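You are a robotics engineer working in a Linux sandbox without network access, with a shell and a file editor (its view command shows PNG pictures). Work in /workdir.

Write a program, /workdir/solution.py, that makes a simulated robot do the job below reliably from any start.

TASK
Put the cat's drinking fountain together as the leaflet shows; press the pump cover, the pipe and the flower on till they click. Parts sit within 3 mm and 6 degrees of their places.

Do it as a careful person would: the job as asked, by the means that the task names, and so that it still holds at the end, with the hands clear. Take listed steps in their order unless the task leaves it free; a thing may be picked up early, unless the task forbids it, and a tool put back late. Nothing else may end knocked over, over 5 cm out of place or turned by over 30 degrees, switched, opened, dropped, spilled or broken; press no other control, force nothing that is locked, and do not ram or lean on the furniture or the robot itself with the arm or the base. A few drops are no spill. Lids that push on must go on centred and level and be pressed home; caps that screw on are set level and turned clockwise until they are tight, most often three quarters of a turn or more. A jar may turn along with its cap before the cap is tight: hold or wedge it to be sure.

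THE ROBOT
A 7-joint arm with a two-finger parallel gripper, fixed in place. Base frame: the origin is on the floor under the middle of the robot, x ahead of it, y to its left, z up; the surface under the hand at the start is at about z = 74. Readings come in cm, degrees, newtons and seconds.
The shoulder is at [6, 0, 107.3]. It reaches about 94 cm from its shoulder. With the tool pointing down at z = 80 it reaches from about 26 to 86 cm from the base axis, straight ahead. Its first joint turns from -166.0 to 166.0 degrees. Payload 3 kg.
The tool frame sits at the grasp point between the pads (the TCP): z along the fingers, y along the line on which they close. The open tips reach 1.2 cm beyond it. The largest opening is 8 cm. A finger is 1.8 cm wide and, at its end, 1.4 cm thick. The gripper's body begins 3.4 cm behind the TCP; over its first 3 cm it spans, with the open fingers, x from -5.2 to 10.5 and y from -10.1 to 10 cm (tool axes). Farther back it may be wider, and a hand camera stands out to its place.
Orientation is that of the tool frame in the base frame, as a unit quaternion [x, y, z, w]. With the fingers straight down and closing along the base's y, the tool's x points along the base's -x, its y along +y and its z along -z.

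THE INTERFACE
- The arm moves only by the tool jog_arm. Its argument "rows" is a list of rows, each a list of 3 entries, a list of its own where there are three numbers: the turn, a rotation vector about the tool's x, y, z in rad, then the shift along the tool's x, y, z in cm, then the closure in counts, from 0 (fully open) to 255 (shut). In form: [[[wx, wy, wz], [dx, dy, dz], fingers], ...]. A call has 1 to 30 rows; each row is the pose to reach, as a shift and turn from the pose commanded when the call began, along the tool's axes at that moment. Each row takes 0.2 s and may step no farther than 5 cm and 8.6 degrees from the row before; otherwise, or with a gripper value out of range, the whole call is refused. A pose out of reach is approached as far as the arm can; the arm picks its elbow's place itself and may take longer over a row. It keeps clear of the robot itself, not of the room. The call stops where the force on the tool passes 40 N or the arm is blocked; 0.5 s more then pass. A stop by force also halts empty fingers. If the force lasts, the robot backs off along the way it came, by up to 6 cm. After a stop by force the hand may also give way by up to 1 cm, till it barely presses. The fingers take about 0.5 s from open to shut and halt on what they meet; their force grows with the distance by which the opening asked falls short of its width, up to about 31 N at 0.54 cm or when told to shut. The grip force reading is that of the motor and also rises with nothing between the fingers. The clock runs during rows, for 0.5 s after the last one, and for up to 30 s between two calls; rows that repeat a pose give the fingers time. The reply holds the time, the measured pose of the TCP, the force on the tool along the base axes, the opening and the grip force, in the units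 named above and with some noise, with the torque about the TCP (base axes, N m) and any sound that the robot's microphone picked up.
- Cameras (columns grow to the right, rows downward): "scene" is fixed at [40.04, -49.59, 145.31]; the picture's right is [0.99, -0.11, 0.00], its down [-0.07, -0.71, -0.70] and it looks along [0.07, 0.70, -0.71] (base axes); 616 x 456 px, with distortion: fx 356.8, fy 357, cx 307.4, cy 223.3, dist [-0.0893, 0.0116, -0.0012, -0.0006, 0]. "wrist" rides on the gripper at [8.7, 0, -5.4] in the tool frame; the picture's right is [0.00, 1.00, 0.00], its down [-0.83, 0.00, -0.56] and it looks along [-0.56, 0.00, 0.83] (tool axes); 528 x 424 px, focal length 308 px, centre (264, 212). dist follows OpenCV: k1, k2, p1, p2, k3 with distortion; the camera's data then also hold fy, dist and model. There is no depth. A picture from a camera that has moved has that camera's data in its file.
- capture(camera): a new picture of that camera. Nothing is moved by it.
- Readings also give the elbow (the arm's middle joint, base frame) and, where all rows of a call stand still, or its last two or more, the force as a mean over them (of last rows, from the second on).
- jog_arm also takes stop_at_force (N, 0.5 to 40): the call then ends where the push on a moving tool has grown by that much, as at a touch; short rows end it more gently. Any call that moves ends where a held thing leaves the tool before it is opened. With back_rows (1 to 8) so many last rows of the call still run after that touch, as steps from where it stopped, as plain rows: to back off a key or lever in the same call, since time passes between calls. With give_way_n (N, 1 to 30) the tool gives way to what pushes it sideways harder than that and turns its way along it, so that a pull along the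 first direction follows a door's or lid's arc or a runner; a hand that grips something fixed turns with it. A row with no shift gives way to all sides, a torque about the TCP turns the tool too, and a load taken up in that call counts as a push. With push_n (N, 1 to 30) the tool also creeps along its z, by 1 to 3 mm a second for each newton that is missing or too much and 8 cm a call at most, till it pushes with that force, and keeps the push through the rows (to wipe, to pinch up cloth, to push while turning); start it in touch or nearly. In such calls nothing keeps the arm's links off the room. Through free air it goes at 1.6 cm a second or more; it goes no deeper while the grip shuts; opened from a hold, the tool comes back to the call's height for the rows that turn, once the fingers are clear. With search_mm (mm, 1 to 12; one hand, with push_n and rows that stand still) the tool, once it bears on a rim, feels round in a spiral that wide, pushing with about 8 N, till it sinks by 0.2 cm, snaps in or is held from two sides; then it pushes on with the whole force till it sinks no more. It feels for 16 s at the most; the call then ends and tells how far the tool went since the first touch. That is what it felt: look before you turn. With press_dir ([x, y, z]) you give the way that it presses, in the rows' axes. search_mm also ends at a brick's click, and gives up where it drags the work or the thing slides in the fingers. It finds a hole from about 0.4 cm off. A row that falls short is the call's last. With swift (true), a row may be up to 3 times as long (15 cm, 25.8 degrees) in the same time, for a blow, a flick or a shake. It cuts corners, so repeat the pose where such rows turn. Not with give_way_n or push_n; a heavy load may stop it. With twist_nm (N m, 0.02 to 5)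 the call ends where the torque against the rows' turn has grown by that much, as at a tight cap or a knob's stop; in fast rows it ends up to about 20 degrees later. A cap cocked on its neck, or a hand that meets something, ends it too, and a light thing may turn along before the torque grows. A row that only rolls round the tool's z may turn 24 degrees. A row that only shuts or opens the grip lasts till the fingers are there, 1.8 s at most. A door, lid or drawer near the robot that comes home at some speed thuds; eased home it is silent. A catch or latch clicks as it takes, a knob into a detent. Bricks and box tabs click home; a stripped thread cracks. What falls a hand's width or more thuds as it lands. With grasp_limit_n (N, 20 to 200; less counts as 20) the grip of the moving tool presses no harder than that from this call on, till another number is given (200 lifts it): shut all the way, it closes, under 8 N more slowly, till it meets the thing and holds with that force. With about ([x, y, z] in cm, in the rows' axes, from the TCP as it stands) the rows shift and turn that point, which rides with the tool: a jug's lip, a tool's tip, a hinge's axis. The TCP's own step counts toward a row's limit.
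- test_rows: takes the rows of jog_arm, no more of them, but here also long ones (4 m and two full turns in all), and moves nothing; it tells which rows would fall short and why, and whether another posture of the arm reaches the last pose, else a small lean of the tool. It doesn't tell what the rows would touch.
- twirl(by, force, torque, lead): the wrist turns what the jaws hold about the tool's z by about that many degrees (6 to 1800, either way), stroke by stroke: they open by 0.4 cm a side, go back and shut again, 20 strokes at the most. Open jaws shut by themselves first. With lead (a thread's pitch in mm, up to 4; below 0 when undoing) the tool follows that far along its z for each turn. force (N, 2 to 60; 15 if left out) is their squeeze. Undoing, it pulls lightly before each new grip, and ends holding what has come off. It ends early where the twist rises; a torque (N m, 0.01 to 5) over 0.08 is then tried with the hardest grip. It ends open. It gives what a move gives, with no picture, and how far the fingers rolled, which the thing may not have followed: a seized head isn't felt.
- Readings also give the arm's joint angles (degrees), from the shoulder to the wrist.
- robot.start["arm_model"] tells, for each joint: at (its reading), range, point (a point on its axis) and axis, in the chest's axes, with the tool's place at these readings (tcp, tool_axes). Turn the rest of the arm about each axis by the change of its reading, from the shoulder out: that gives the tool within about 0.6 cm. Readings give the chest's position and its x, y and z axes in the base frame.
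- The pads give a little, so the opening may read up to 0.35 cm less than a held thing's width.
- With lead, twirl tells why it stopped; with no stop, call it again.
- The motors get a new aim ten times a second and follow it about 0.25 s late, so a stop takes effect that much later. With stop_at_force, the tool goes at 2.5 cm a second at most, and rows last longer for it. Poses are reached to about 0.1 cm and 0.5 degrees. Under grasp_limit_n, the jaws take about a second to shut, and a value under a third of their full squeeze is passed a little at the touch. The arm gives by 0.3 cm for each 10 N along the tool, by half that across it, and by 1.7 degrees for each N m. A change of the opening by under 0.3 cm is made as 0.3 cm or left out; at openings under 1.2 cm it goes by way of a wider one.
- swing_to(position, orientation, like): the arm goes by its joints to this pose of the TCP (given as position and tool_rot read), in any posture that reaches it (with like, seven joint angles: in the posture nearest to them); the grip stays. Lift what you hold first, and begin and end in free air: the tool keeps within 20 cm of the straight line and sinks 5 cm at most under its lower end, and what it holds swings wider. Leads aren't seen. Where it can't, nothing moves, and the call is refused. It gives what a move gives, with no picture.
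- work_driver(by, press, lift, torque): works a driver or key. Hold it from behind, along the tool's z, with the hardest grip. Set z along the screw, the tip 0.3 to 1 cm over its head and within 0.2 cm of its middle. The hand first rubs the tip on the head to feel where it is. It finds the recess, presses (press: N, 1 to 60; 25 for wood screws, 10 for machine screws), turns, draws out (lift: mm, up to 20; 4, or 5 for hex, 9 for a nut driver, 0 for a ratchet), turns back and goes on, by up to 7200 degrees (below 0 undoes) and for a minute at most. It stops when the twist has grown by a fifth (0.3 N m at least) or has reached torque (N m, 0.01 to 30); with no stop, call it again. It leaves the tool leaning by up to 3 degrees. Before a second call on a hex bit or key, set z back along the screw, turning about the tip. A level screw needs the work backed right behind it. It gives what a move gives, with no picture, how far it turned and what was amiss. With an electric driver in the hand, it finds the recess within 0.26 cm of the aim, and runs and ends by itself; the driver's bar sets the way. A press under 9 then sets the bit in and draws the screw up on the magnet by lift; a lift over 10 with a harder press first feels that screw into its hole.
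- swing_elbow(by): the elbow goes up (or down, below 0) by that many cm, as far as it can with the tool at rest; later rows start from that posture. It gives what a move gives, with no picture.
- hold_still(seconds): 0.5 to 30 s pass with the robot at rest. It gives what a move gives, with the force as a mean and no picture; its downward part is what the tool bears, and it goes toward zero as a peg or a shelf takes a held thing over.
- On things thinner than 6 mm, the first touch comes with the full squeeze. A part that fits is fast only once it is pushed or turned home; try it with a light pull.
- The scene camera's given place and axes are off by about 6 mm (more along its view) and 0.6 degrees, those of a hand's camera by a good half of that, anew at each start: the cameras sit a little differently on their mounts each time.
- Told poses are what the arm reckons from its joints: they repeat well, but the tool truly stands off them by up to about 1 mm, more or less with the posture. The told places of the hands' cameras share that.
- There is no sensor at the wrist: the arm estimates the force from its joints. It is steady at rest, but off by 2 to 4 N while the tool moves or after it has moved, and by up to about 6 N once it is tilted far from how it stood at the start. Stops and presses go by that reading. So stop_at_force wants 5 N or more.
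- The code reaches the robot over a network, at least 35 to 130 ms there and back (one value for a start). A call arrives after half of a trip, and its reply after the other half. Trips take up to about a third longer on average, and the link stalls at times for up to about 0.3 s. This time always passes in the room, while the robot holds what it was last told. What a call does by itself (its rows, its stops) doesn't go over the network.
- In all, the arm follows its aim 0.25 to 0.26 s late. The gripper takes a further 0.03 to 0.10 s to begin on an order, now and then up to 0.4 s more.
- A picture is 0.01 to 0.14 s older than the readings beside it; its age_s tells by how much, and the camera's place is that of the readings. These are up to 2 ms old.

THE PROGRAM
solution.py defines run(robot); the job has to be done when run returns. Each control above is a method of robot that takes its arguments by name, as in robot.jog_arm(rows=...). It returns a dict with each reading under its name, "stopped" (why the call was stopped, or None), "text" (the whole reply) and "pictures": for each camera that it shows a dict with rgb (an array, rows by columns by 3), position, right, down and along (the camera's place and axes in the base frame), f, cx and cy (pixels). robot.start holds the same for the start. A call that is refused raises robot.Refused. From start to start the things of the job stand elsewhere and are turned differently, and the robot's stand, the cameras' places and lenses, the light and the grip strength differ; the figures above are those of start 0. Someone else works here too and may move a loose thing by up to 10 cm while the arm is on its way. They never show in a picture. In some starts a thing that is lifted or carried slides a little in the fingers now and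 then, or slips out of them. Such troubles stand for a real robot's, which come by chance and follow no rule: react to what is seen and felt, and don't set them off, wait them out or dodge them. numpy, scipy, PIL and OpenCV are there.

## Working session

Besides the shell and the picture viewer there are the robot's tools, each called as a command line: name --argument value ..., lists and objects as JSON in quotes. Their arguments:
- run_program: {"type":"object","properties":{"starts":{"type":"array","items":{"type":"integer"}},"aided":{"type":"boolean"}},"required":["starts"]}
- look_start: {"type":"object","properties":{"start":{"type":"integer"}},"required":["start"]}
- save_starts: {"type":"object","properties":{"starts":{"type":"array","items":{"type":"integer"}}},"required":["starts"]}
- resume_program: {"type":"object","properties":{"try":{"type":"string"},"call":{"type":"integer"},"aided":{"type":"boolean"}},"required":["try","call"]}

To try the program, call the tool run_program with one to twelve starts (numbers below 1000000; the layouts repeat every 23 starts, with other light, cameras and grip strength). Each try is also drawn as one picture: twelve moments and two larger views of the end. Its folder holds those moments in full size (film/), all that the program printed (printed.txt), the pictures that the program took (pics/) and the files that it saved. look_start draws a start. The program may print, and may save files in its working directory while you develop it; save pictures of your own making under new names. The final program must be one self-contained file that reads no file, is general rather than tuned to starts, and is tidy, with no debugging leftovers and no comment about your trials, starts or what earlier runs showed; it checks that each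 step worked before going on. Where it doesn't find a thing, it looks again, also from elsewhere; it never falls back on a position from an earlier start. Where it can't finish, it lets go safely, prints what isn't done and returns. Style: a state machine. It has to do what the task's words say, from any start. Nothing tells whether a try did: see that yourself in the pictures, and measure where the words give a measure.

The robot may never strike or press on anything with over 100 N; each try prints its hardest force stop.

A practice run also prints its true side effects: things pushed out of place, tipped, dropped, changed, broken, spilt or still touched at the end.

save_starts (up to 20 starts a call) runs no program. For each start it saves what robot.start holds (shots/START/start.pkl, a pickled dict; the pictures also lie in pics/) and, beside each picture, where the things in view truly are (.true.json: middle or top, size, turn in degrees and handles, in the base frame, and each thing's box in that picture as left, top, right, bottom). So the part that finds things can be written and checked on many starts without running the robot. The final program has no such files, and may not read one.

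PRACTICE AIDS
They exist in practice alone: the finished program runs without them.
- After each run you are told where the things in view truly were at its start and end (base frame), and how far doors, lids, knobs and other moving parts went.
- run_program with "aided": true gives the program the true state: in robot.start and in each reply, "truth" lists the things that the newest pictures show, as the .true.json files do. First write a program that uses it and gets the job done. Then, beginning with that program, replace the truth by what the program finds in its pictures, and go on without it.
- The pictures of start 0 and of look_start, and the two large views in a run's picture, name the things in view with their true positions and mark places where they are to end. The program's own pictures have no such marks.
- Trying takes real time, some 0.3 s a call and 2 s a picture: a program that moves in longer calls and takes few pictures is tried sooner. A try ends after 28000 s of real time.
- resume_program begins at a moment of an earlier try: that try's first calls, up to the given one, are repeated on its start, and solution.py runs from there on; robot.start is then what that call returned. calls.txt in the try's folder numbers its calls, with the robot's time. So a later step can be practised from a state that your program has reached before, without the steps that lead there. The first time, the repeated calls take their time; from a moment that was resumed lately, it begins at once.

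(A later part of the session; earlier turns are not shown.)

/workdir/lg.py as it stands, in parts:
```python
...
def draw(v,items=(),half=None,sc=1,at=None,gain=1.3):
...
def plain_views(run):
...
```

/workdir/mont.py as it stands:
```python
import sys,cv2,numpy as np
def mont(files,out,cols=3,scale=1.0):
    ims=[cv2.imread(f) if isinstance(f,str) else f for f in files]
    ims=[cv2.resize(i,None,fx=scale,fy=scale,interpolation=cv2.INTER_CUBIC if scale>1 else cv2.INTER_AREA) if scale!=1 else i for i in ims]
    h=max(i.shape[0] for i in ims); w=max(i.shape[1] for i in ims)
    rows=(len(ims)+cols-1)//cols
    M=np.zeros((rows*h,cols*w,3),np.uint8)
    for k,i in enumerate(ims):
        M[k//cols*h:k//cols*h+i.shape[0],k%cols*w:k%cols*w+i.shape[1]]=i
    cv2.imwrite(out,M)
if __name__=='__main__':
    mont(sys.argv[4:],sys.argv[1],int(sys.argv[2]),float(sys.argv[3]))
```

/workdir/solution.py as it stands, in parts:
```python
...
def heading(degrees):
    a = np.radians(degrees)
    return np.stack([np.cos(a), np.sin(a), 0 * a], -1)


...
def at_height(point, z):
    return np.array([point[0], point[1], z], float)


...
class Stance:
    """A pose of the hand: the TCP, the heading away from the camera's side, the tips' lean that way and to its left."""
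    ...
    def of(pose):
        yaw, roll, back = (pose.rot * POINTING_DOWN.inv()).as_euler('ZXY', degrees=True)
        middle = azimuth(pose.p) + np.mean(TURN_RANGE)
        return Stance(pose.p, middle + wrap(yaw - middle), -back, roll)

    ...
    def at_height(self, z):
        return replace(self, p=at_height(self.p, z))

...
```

View /workdir/pics/c65.png

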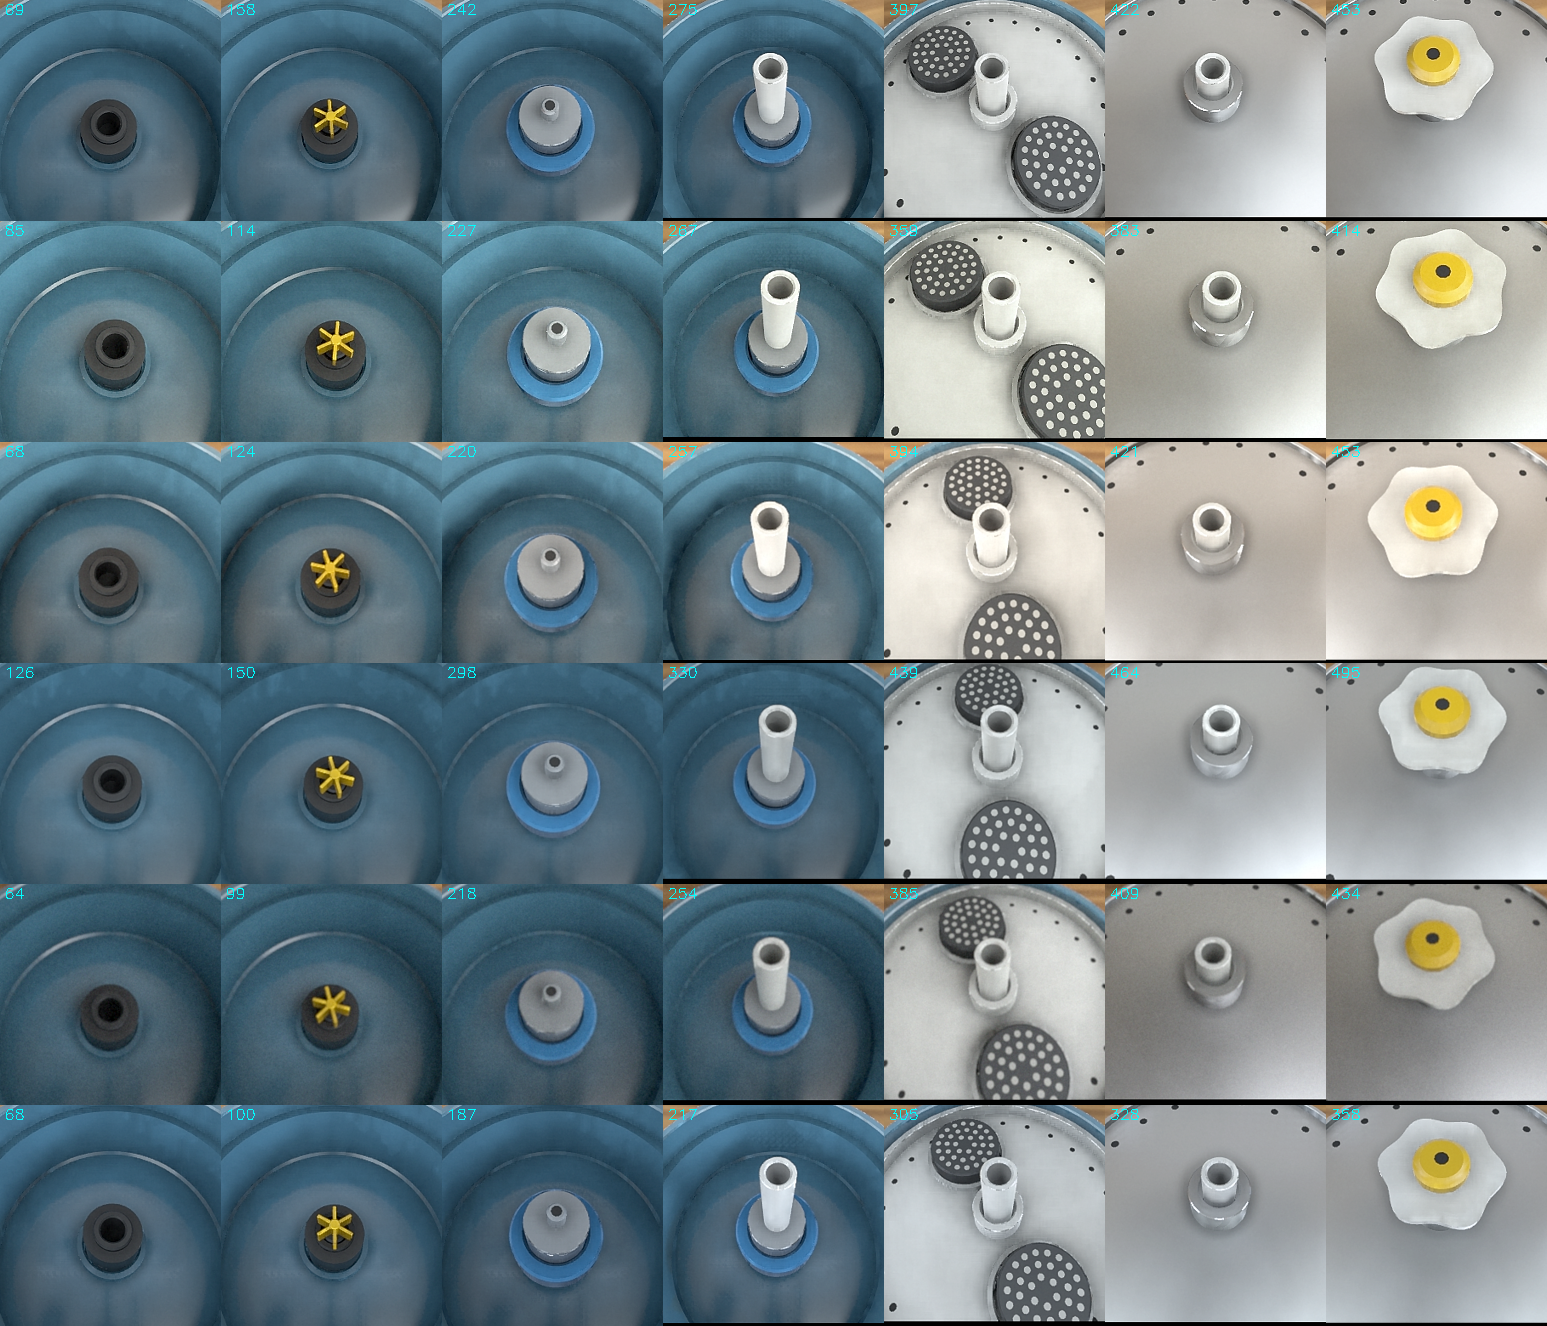

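View /workdir/pics/c61.png

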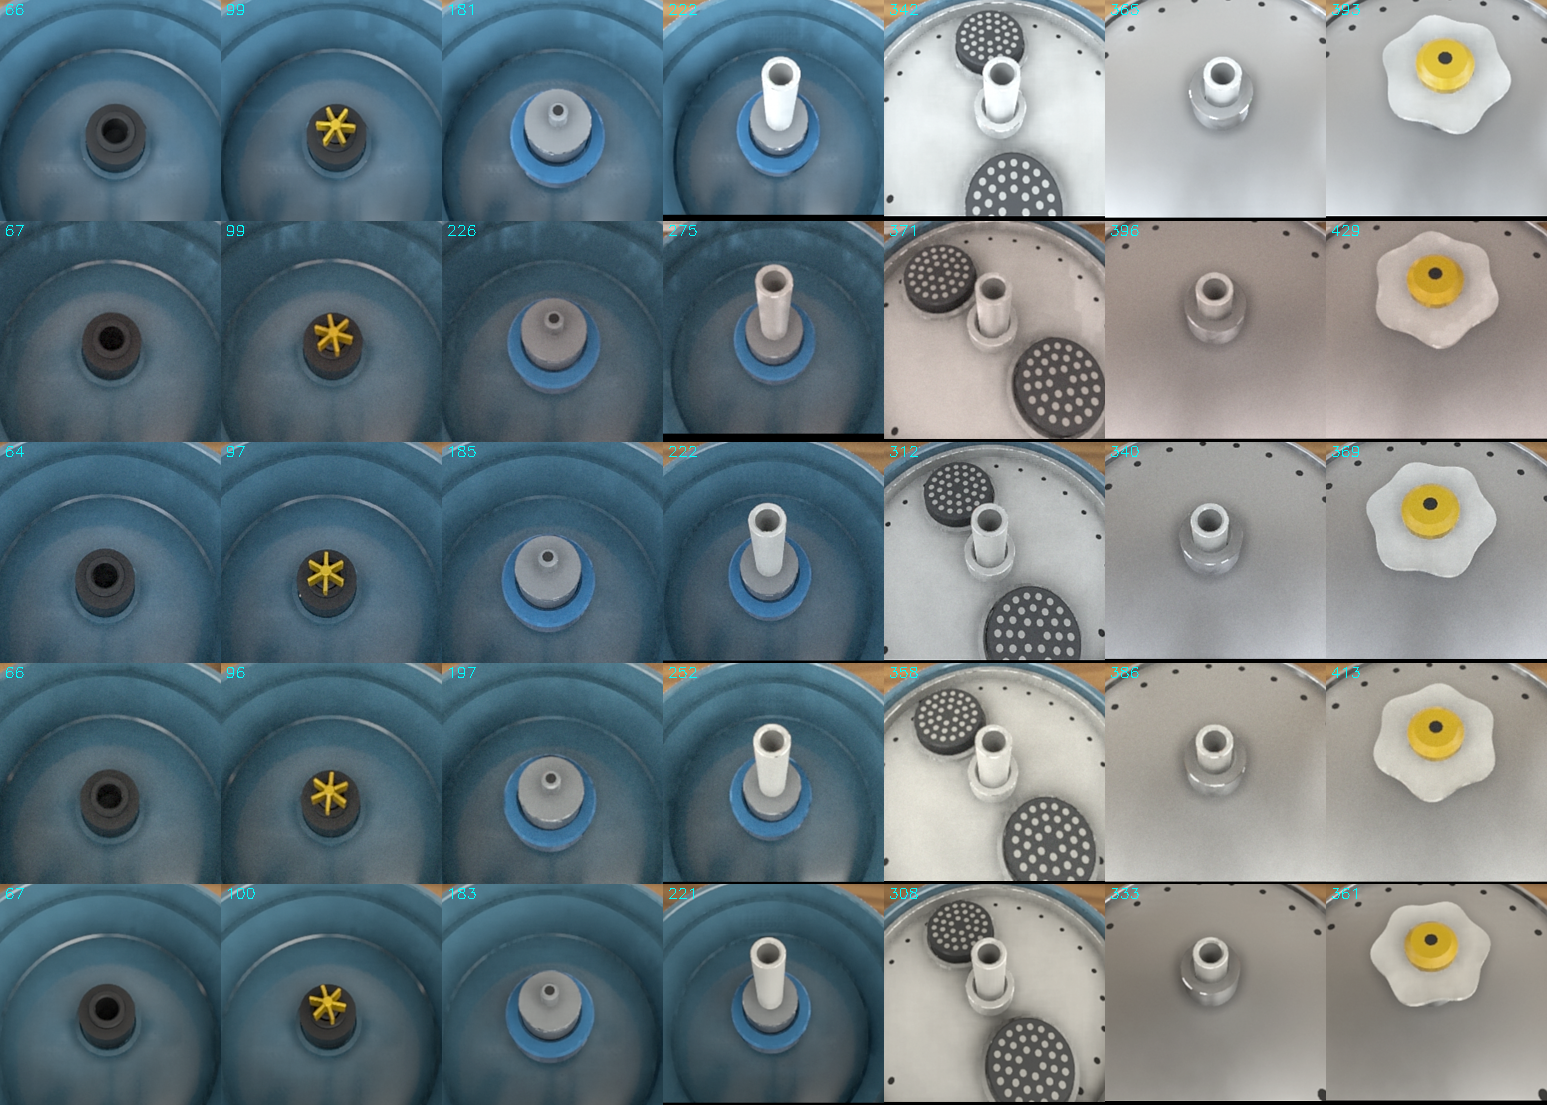

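View /workdir/pics/c60.png

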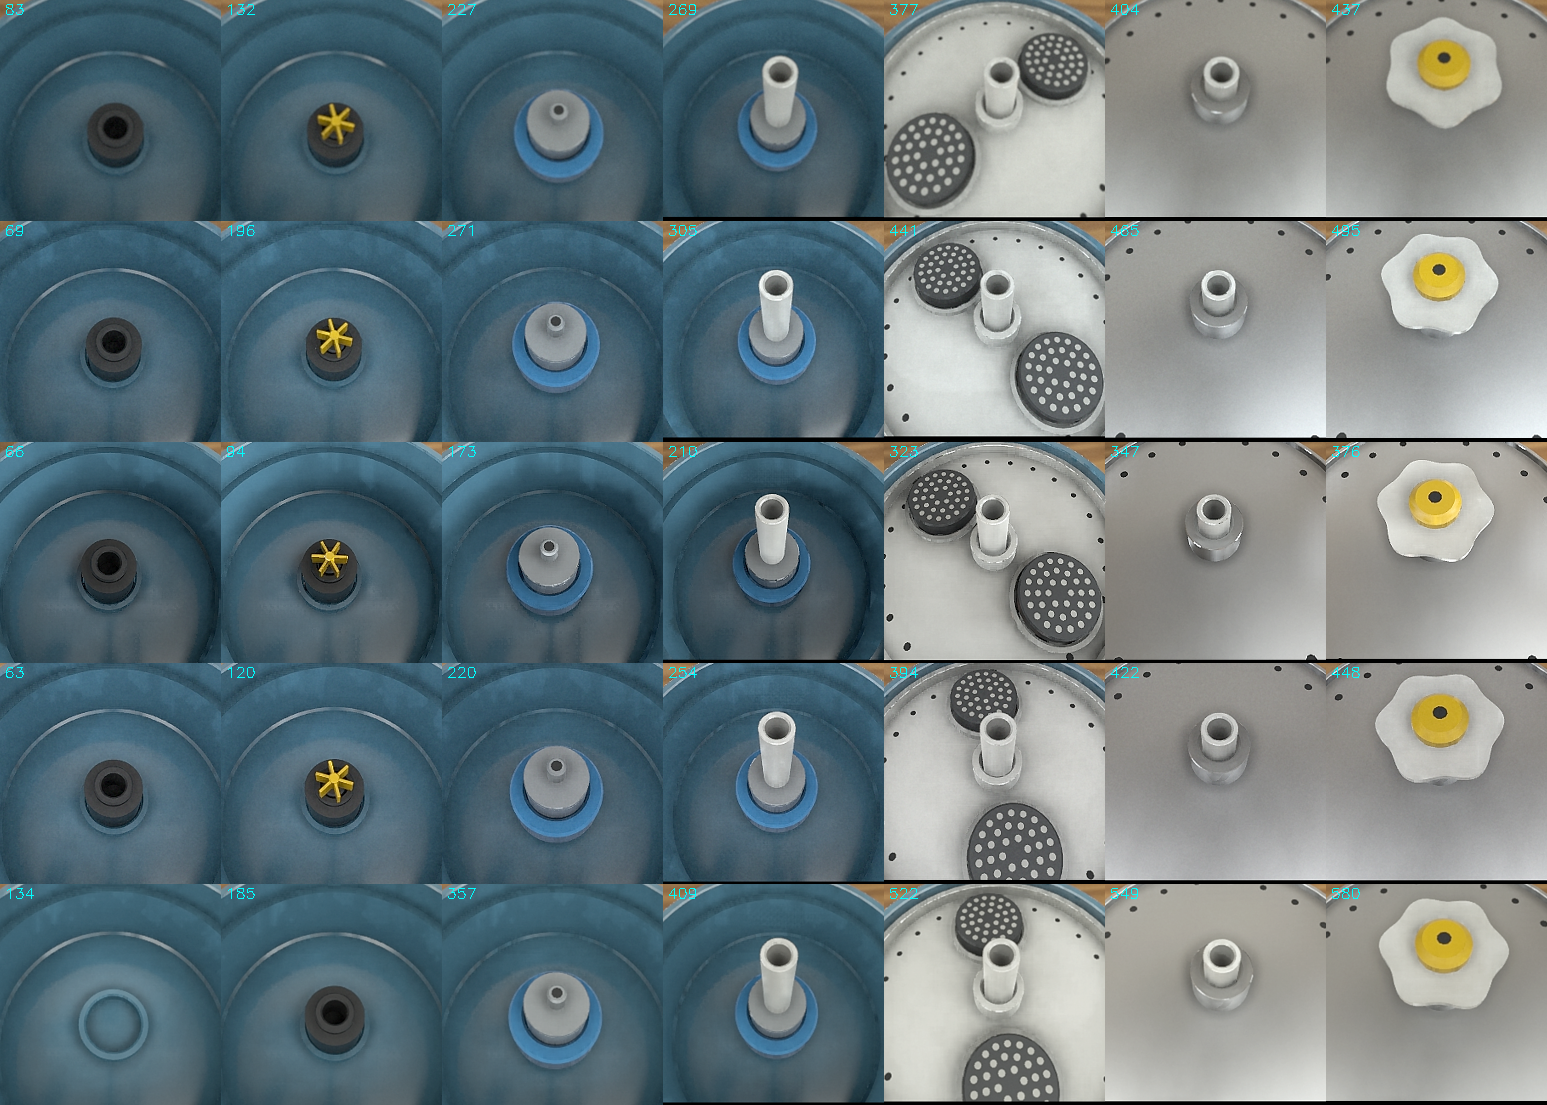

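View /workdir/runs/065_start4612/film.png

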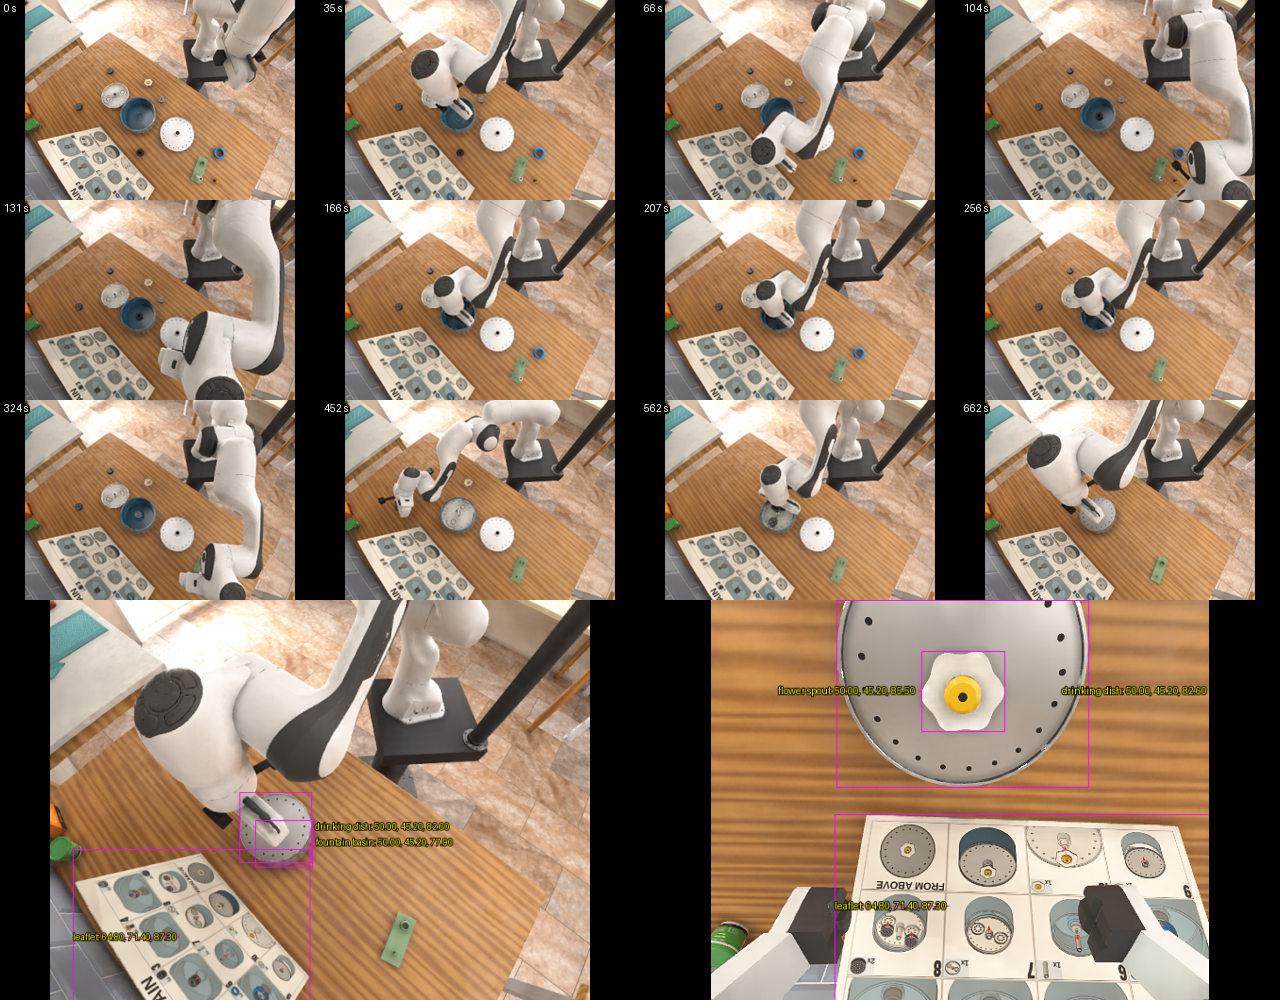

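```bash
cd /workdir && for s in 1012 1037 1062 1087 1111 1136 2011 2035 2060 2084 2111 2135 2991 2993 2995 2998 3002 3005 3006 3007 3010 3011 3012 4603 4607 4612 4615 4616 4620; do d=$(ls -d runs/0{58,59,60,61,65}_start$s 2>/dev/null | head -1); echo "$d | $(tr '\n' ';' < $d/printed.txt)"; done; ls runs/060_start2995; grep -n -i -E "force|stop" runs/060_start2995/calls.txt | grep -v stop_at_force | head; python - <<'E'
import sys
from lg import *
V=plain_views('060_start3005'); vs=list(V.values()); last=vs[-1]
basin=at_height(last.tool.p-3.5*heading(Stance.of(last.tool).yaw),80)
cv2.imwrite('pics/c3005.png',np.hstack([draw(v,half=130,sc=1,at=basin) for v in vs if v.n in (185,211,245)]))
E
cmp solution.py final_058.py && echo same
```

```text
 | 
 | 
 | 
 | 
 | 
 | 
runs/058_start2011 | The fountain is assembled.;
runs/058_start2035 | The fountain is assembled.;
runs/058_start2060 | pump: the part is no longer between the fingers;ring: the part is not in its place;The fountain is assembled.;
runs/058_start2084 | dish: the part is no longer between the fingers;The fountain is assembled.;
runs/058_start2111 | ring: the part is not in its place;ring: the part is not in its place;dish: the part is no longer between the fingers;The fountain is assembled.;
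runs/058_start2135 | pump: the part is no longer between the fingers;ring: the part is not in its place;The fountain is assembled.;
runs/060_start2991 | ring: the part is not in its place;tray: the part left the fingers;The fountain is assembled.;
runs/060_start2993 | impeller: the part is no longer between the fingers;filter 1: the part left the fingers;The fountain is assembled.;
runs/060_start2995 | The fountain is assembled.;
runs/060_start2998 | pump: the part is no longer between the fingers;pump: the hand cannot get at the part;pump: the hand cannot get at the part;pump: the hand cannot get at the part;pump: the hand cannot get at the part;pump: the hand cannot get at the part;pump: the hand cannot get at the part;pump: the hand cannot get at the part;pump: the hand cannot get at the part;Not done: pump, impeller, cover, ring, pipe, tray, filter 1, filter 2, dish, flower;
runs/060_start3002 | ring: the part is not in its place;filter 2: the part left the fingers;The fountain is assembled.;
runs/060_start3005 | pump: the part left the fingers;ring: the part left the fingers;ring: the part is not in its place;The fountain is assembled.;
runs/061_start3006 | filter 2: the part is not in its place;The fountain is assembled.;
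runs/061_start3007 | ring: the part is not in its place;The fountain is assembled.;
runs/061_start3010 | The fountain is assembled.;
runs/061_start3011 | ring: the part is not in its place;The fountain is assembled.;
runs/061_start3012 | The fountain is assembled.;
runs/065_start4603 | impeller: the part is no longer between the fingers;The fountain is assembled.;
runs/065_start4607 | ring: the part is not in its place;The fountain is assembled.;
runs/065_start4612 | impeller: the part left the fingers;ring: the part is not in its place;tray: the part left the fingers;The fountain is assembled.;
runs/065_start4615 | ring: the part is no longer between the fingers;ring: the part is not in its place;The fountain is assembled.;
runs/065_start4616 | ring: the part is not in its place;ring: the part is not in its place;tray: the part is no longer between the fingers;The fountain is assembled.;
runs/065_start4620 | The fountain is assembled.;
calls.txt
film
film.png
pics
printed.txt
solution.py
samebash: /printed.txt: No such file or directory
bash: /printed.txt: No such file or directory
bash: /printed.txt: No such file or directory
bash: /printed.txt: No such file or directory
bash: /printed.txt: No such file or directory
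bash: /printed.txt: No such file or directory
```

View /workdir/pics/c3005.png

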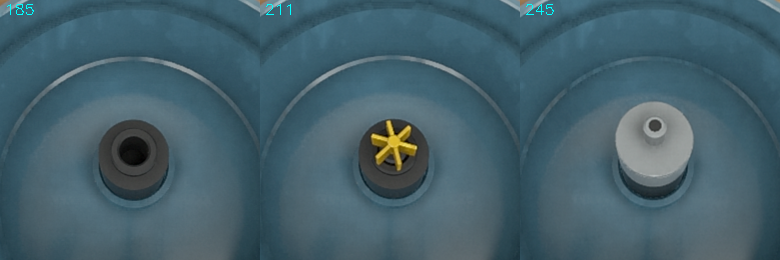

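```bash
cd /workdir && n=0; for d in runs/0*; do if cmp -s $d/solution.py solution.py; then echo $d; fi; done > /tmp/final_runs; wc -l < /tmp/final_runs; for d in $(grep 057 /tmp/final_runs); do echo "$d | $(tr '\n' ';' < $d/printed.txt)"; done; F=$(sed 's|$|/printed.txt|' /tmp/final_runs); echo assembled $(grep -l "is assembled" $F | wc -l); echo slips $(cat $F | grep -c "left the fingers") in $(grep -l "left the fingers" $F | wc -l); echo ring $(grep -l "ring: the part is not in its place" $F | wc -l); echo gone $(grep -l "no longer between" $F | wc -l); cat $F | sort | uniq -c
```

```text
29
runs/057_start1012 | The fountain is assembled.;
runs/057_start1037 | dish: the part is no longer between the fingers;The fountain is assembled.;
runs/057_start1062 | ring: the part is not in its place;The fountain is assembled.;
runs/057_start1087 | ring: the part is not in its place;The fountain is assembled.;
runs/057_start1111 | ring: the part is not in its place;ring: the part is not in its place;The fountain is assembled.;
runs/057_start1136 | The fountain is assembled.;
assembled 28
slips 7 in 5
ring 15
gone 10
      1 Not done: pump, impeller, cover, ring, pipe, tray, filter 1, filter 2, dish, flower
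     28 The fountain is assembled.
      3 dish: the part is no longer between the fingers
      1 filter 1: the part left the fingers
      1 filter 2: the part is not in its place
      1 filter 2: the part left the fingers
      2 impeller: the part is no longer between the fingers
      1 impeller: the part left the fingers
      8 pump: the hand cannot get at the part
      3 pump: the part is no longer between the fingers
      1 pump: the part left the fingers
      1 ring: the part is no longer between the fingers
     18 ring: the part is not in its place
      1 ring: the part left the fingers
      1 tray: the part is no longer between the fingers
      2 tray: the part left the fingers
```

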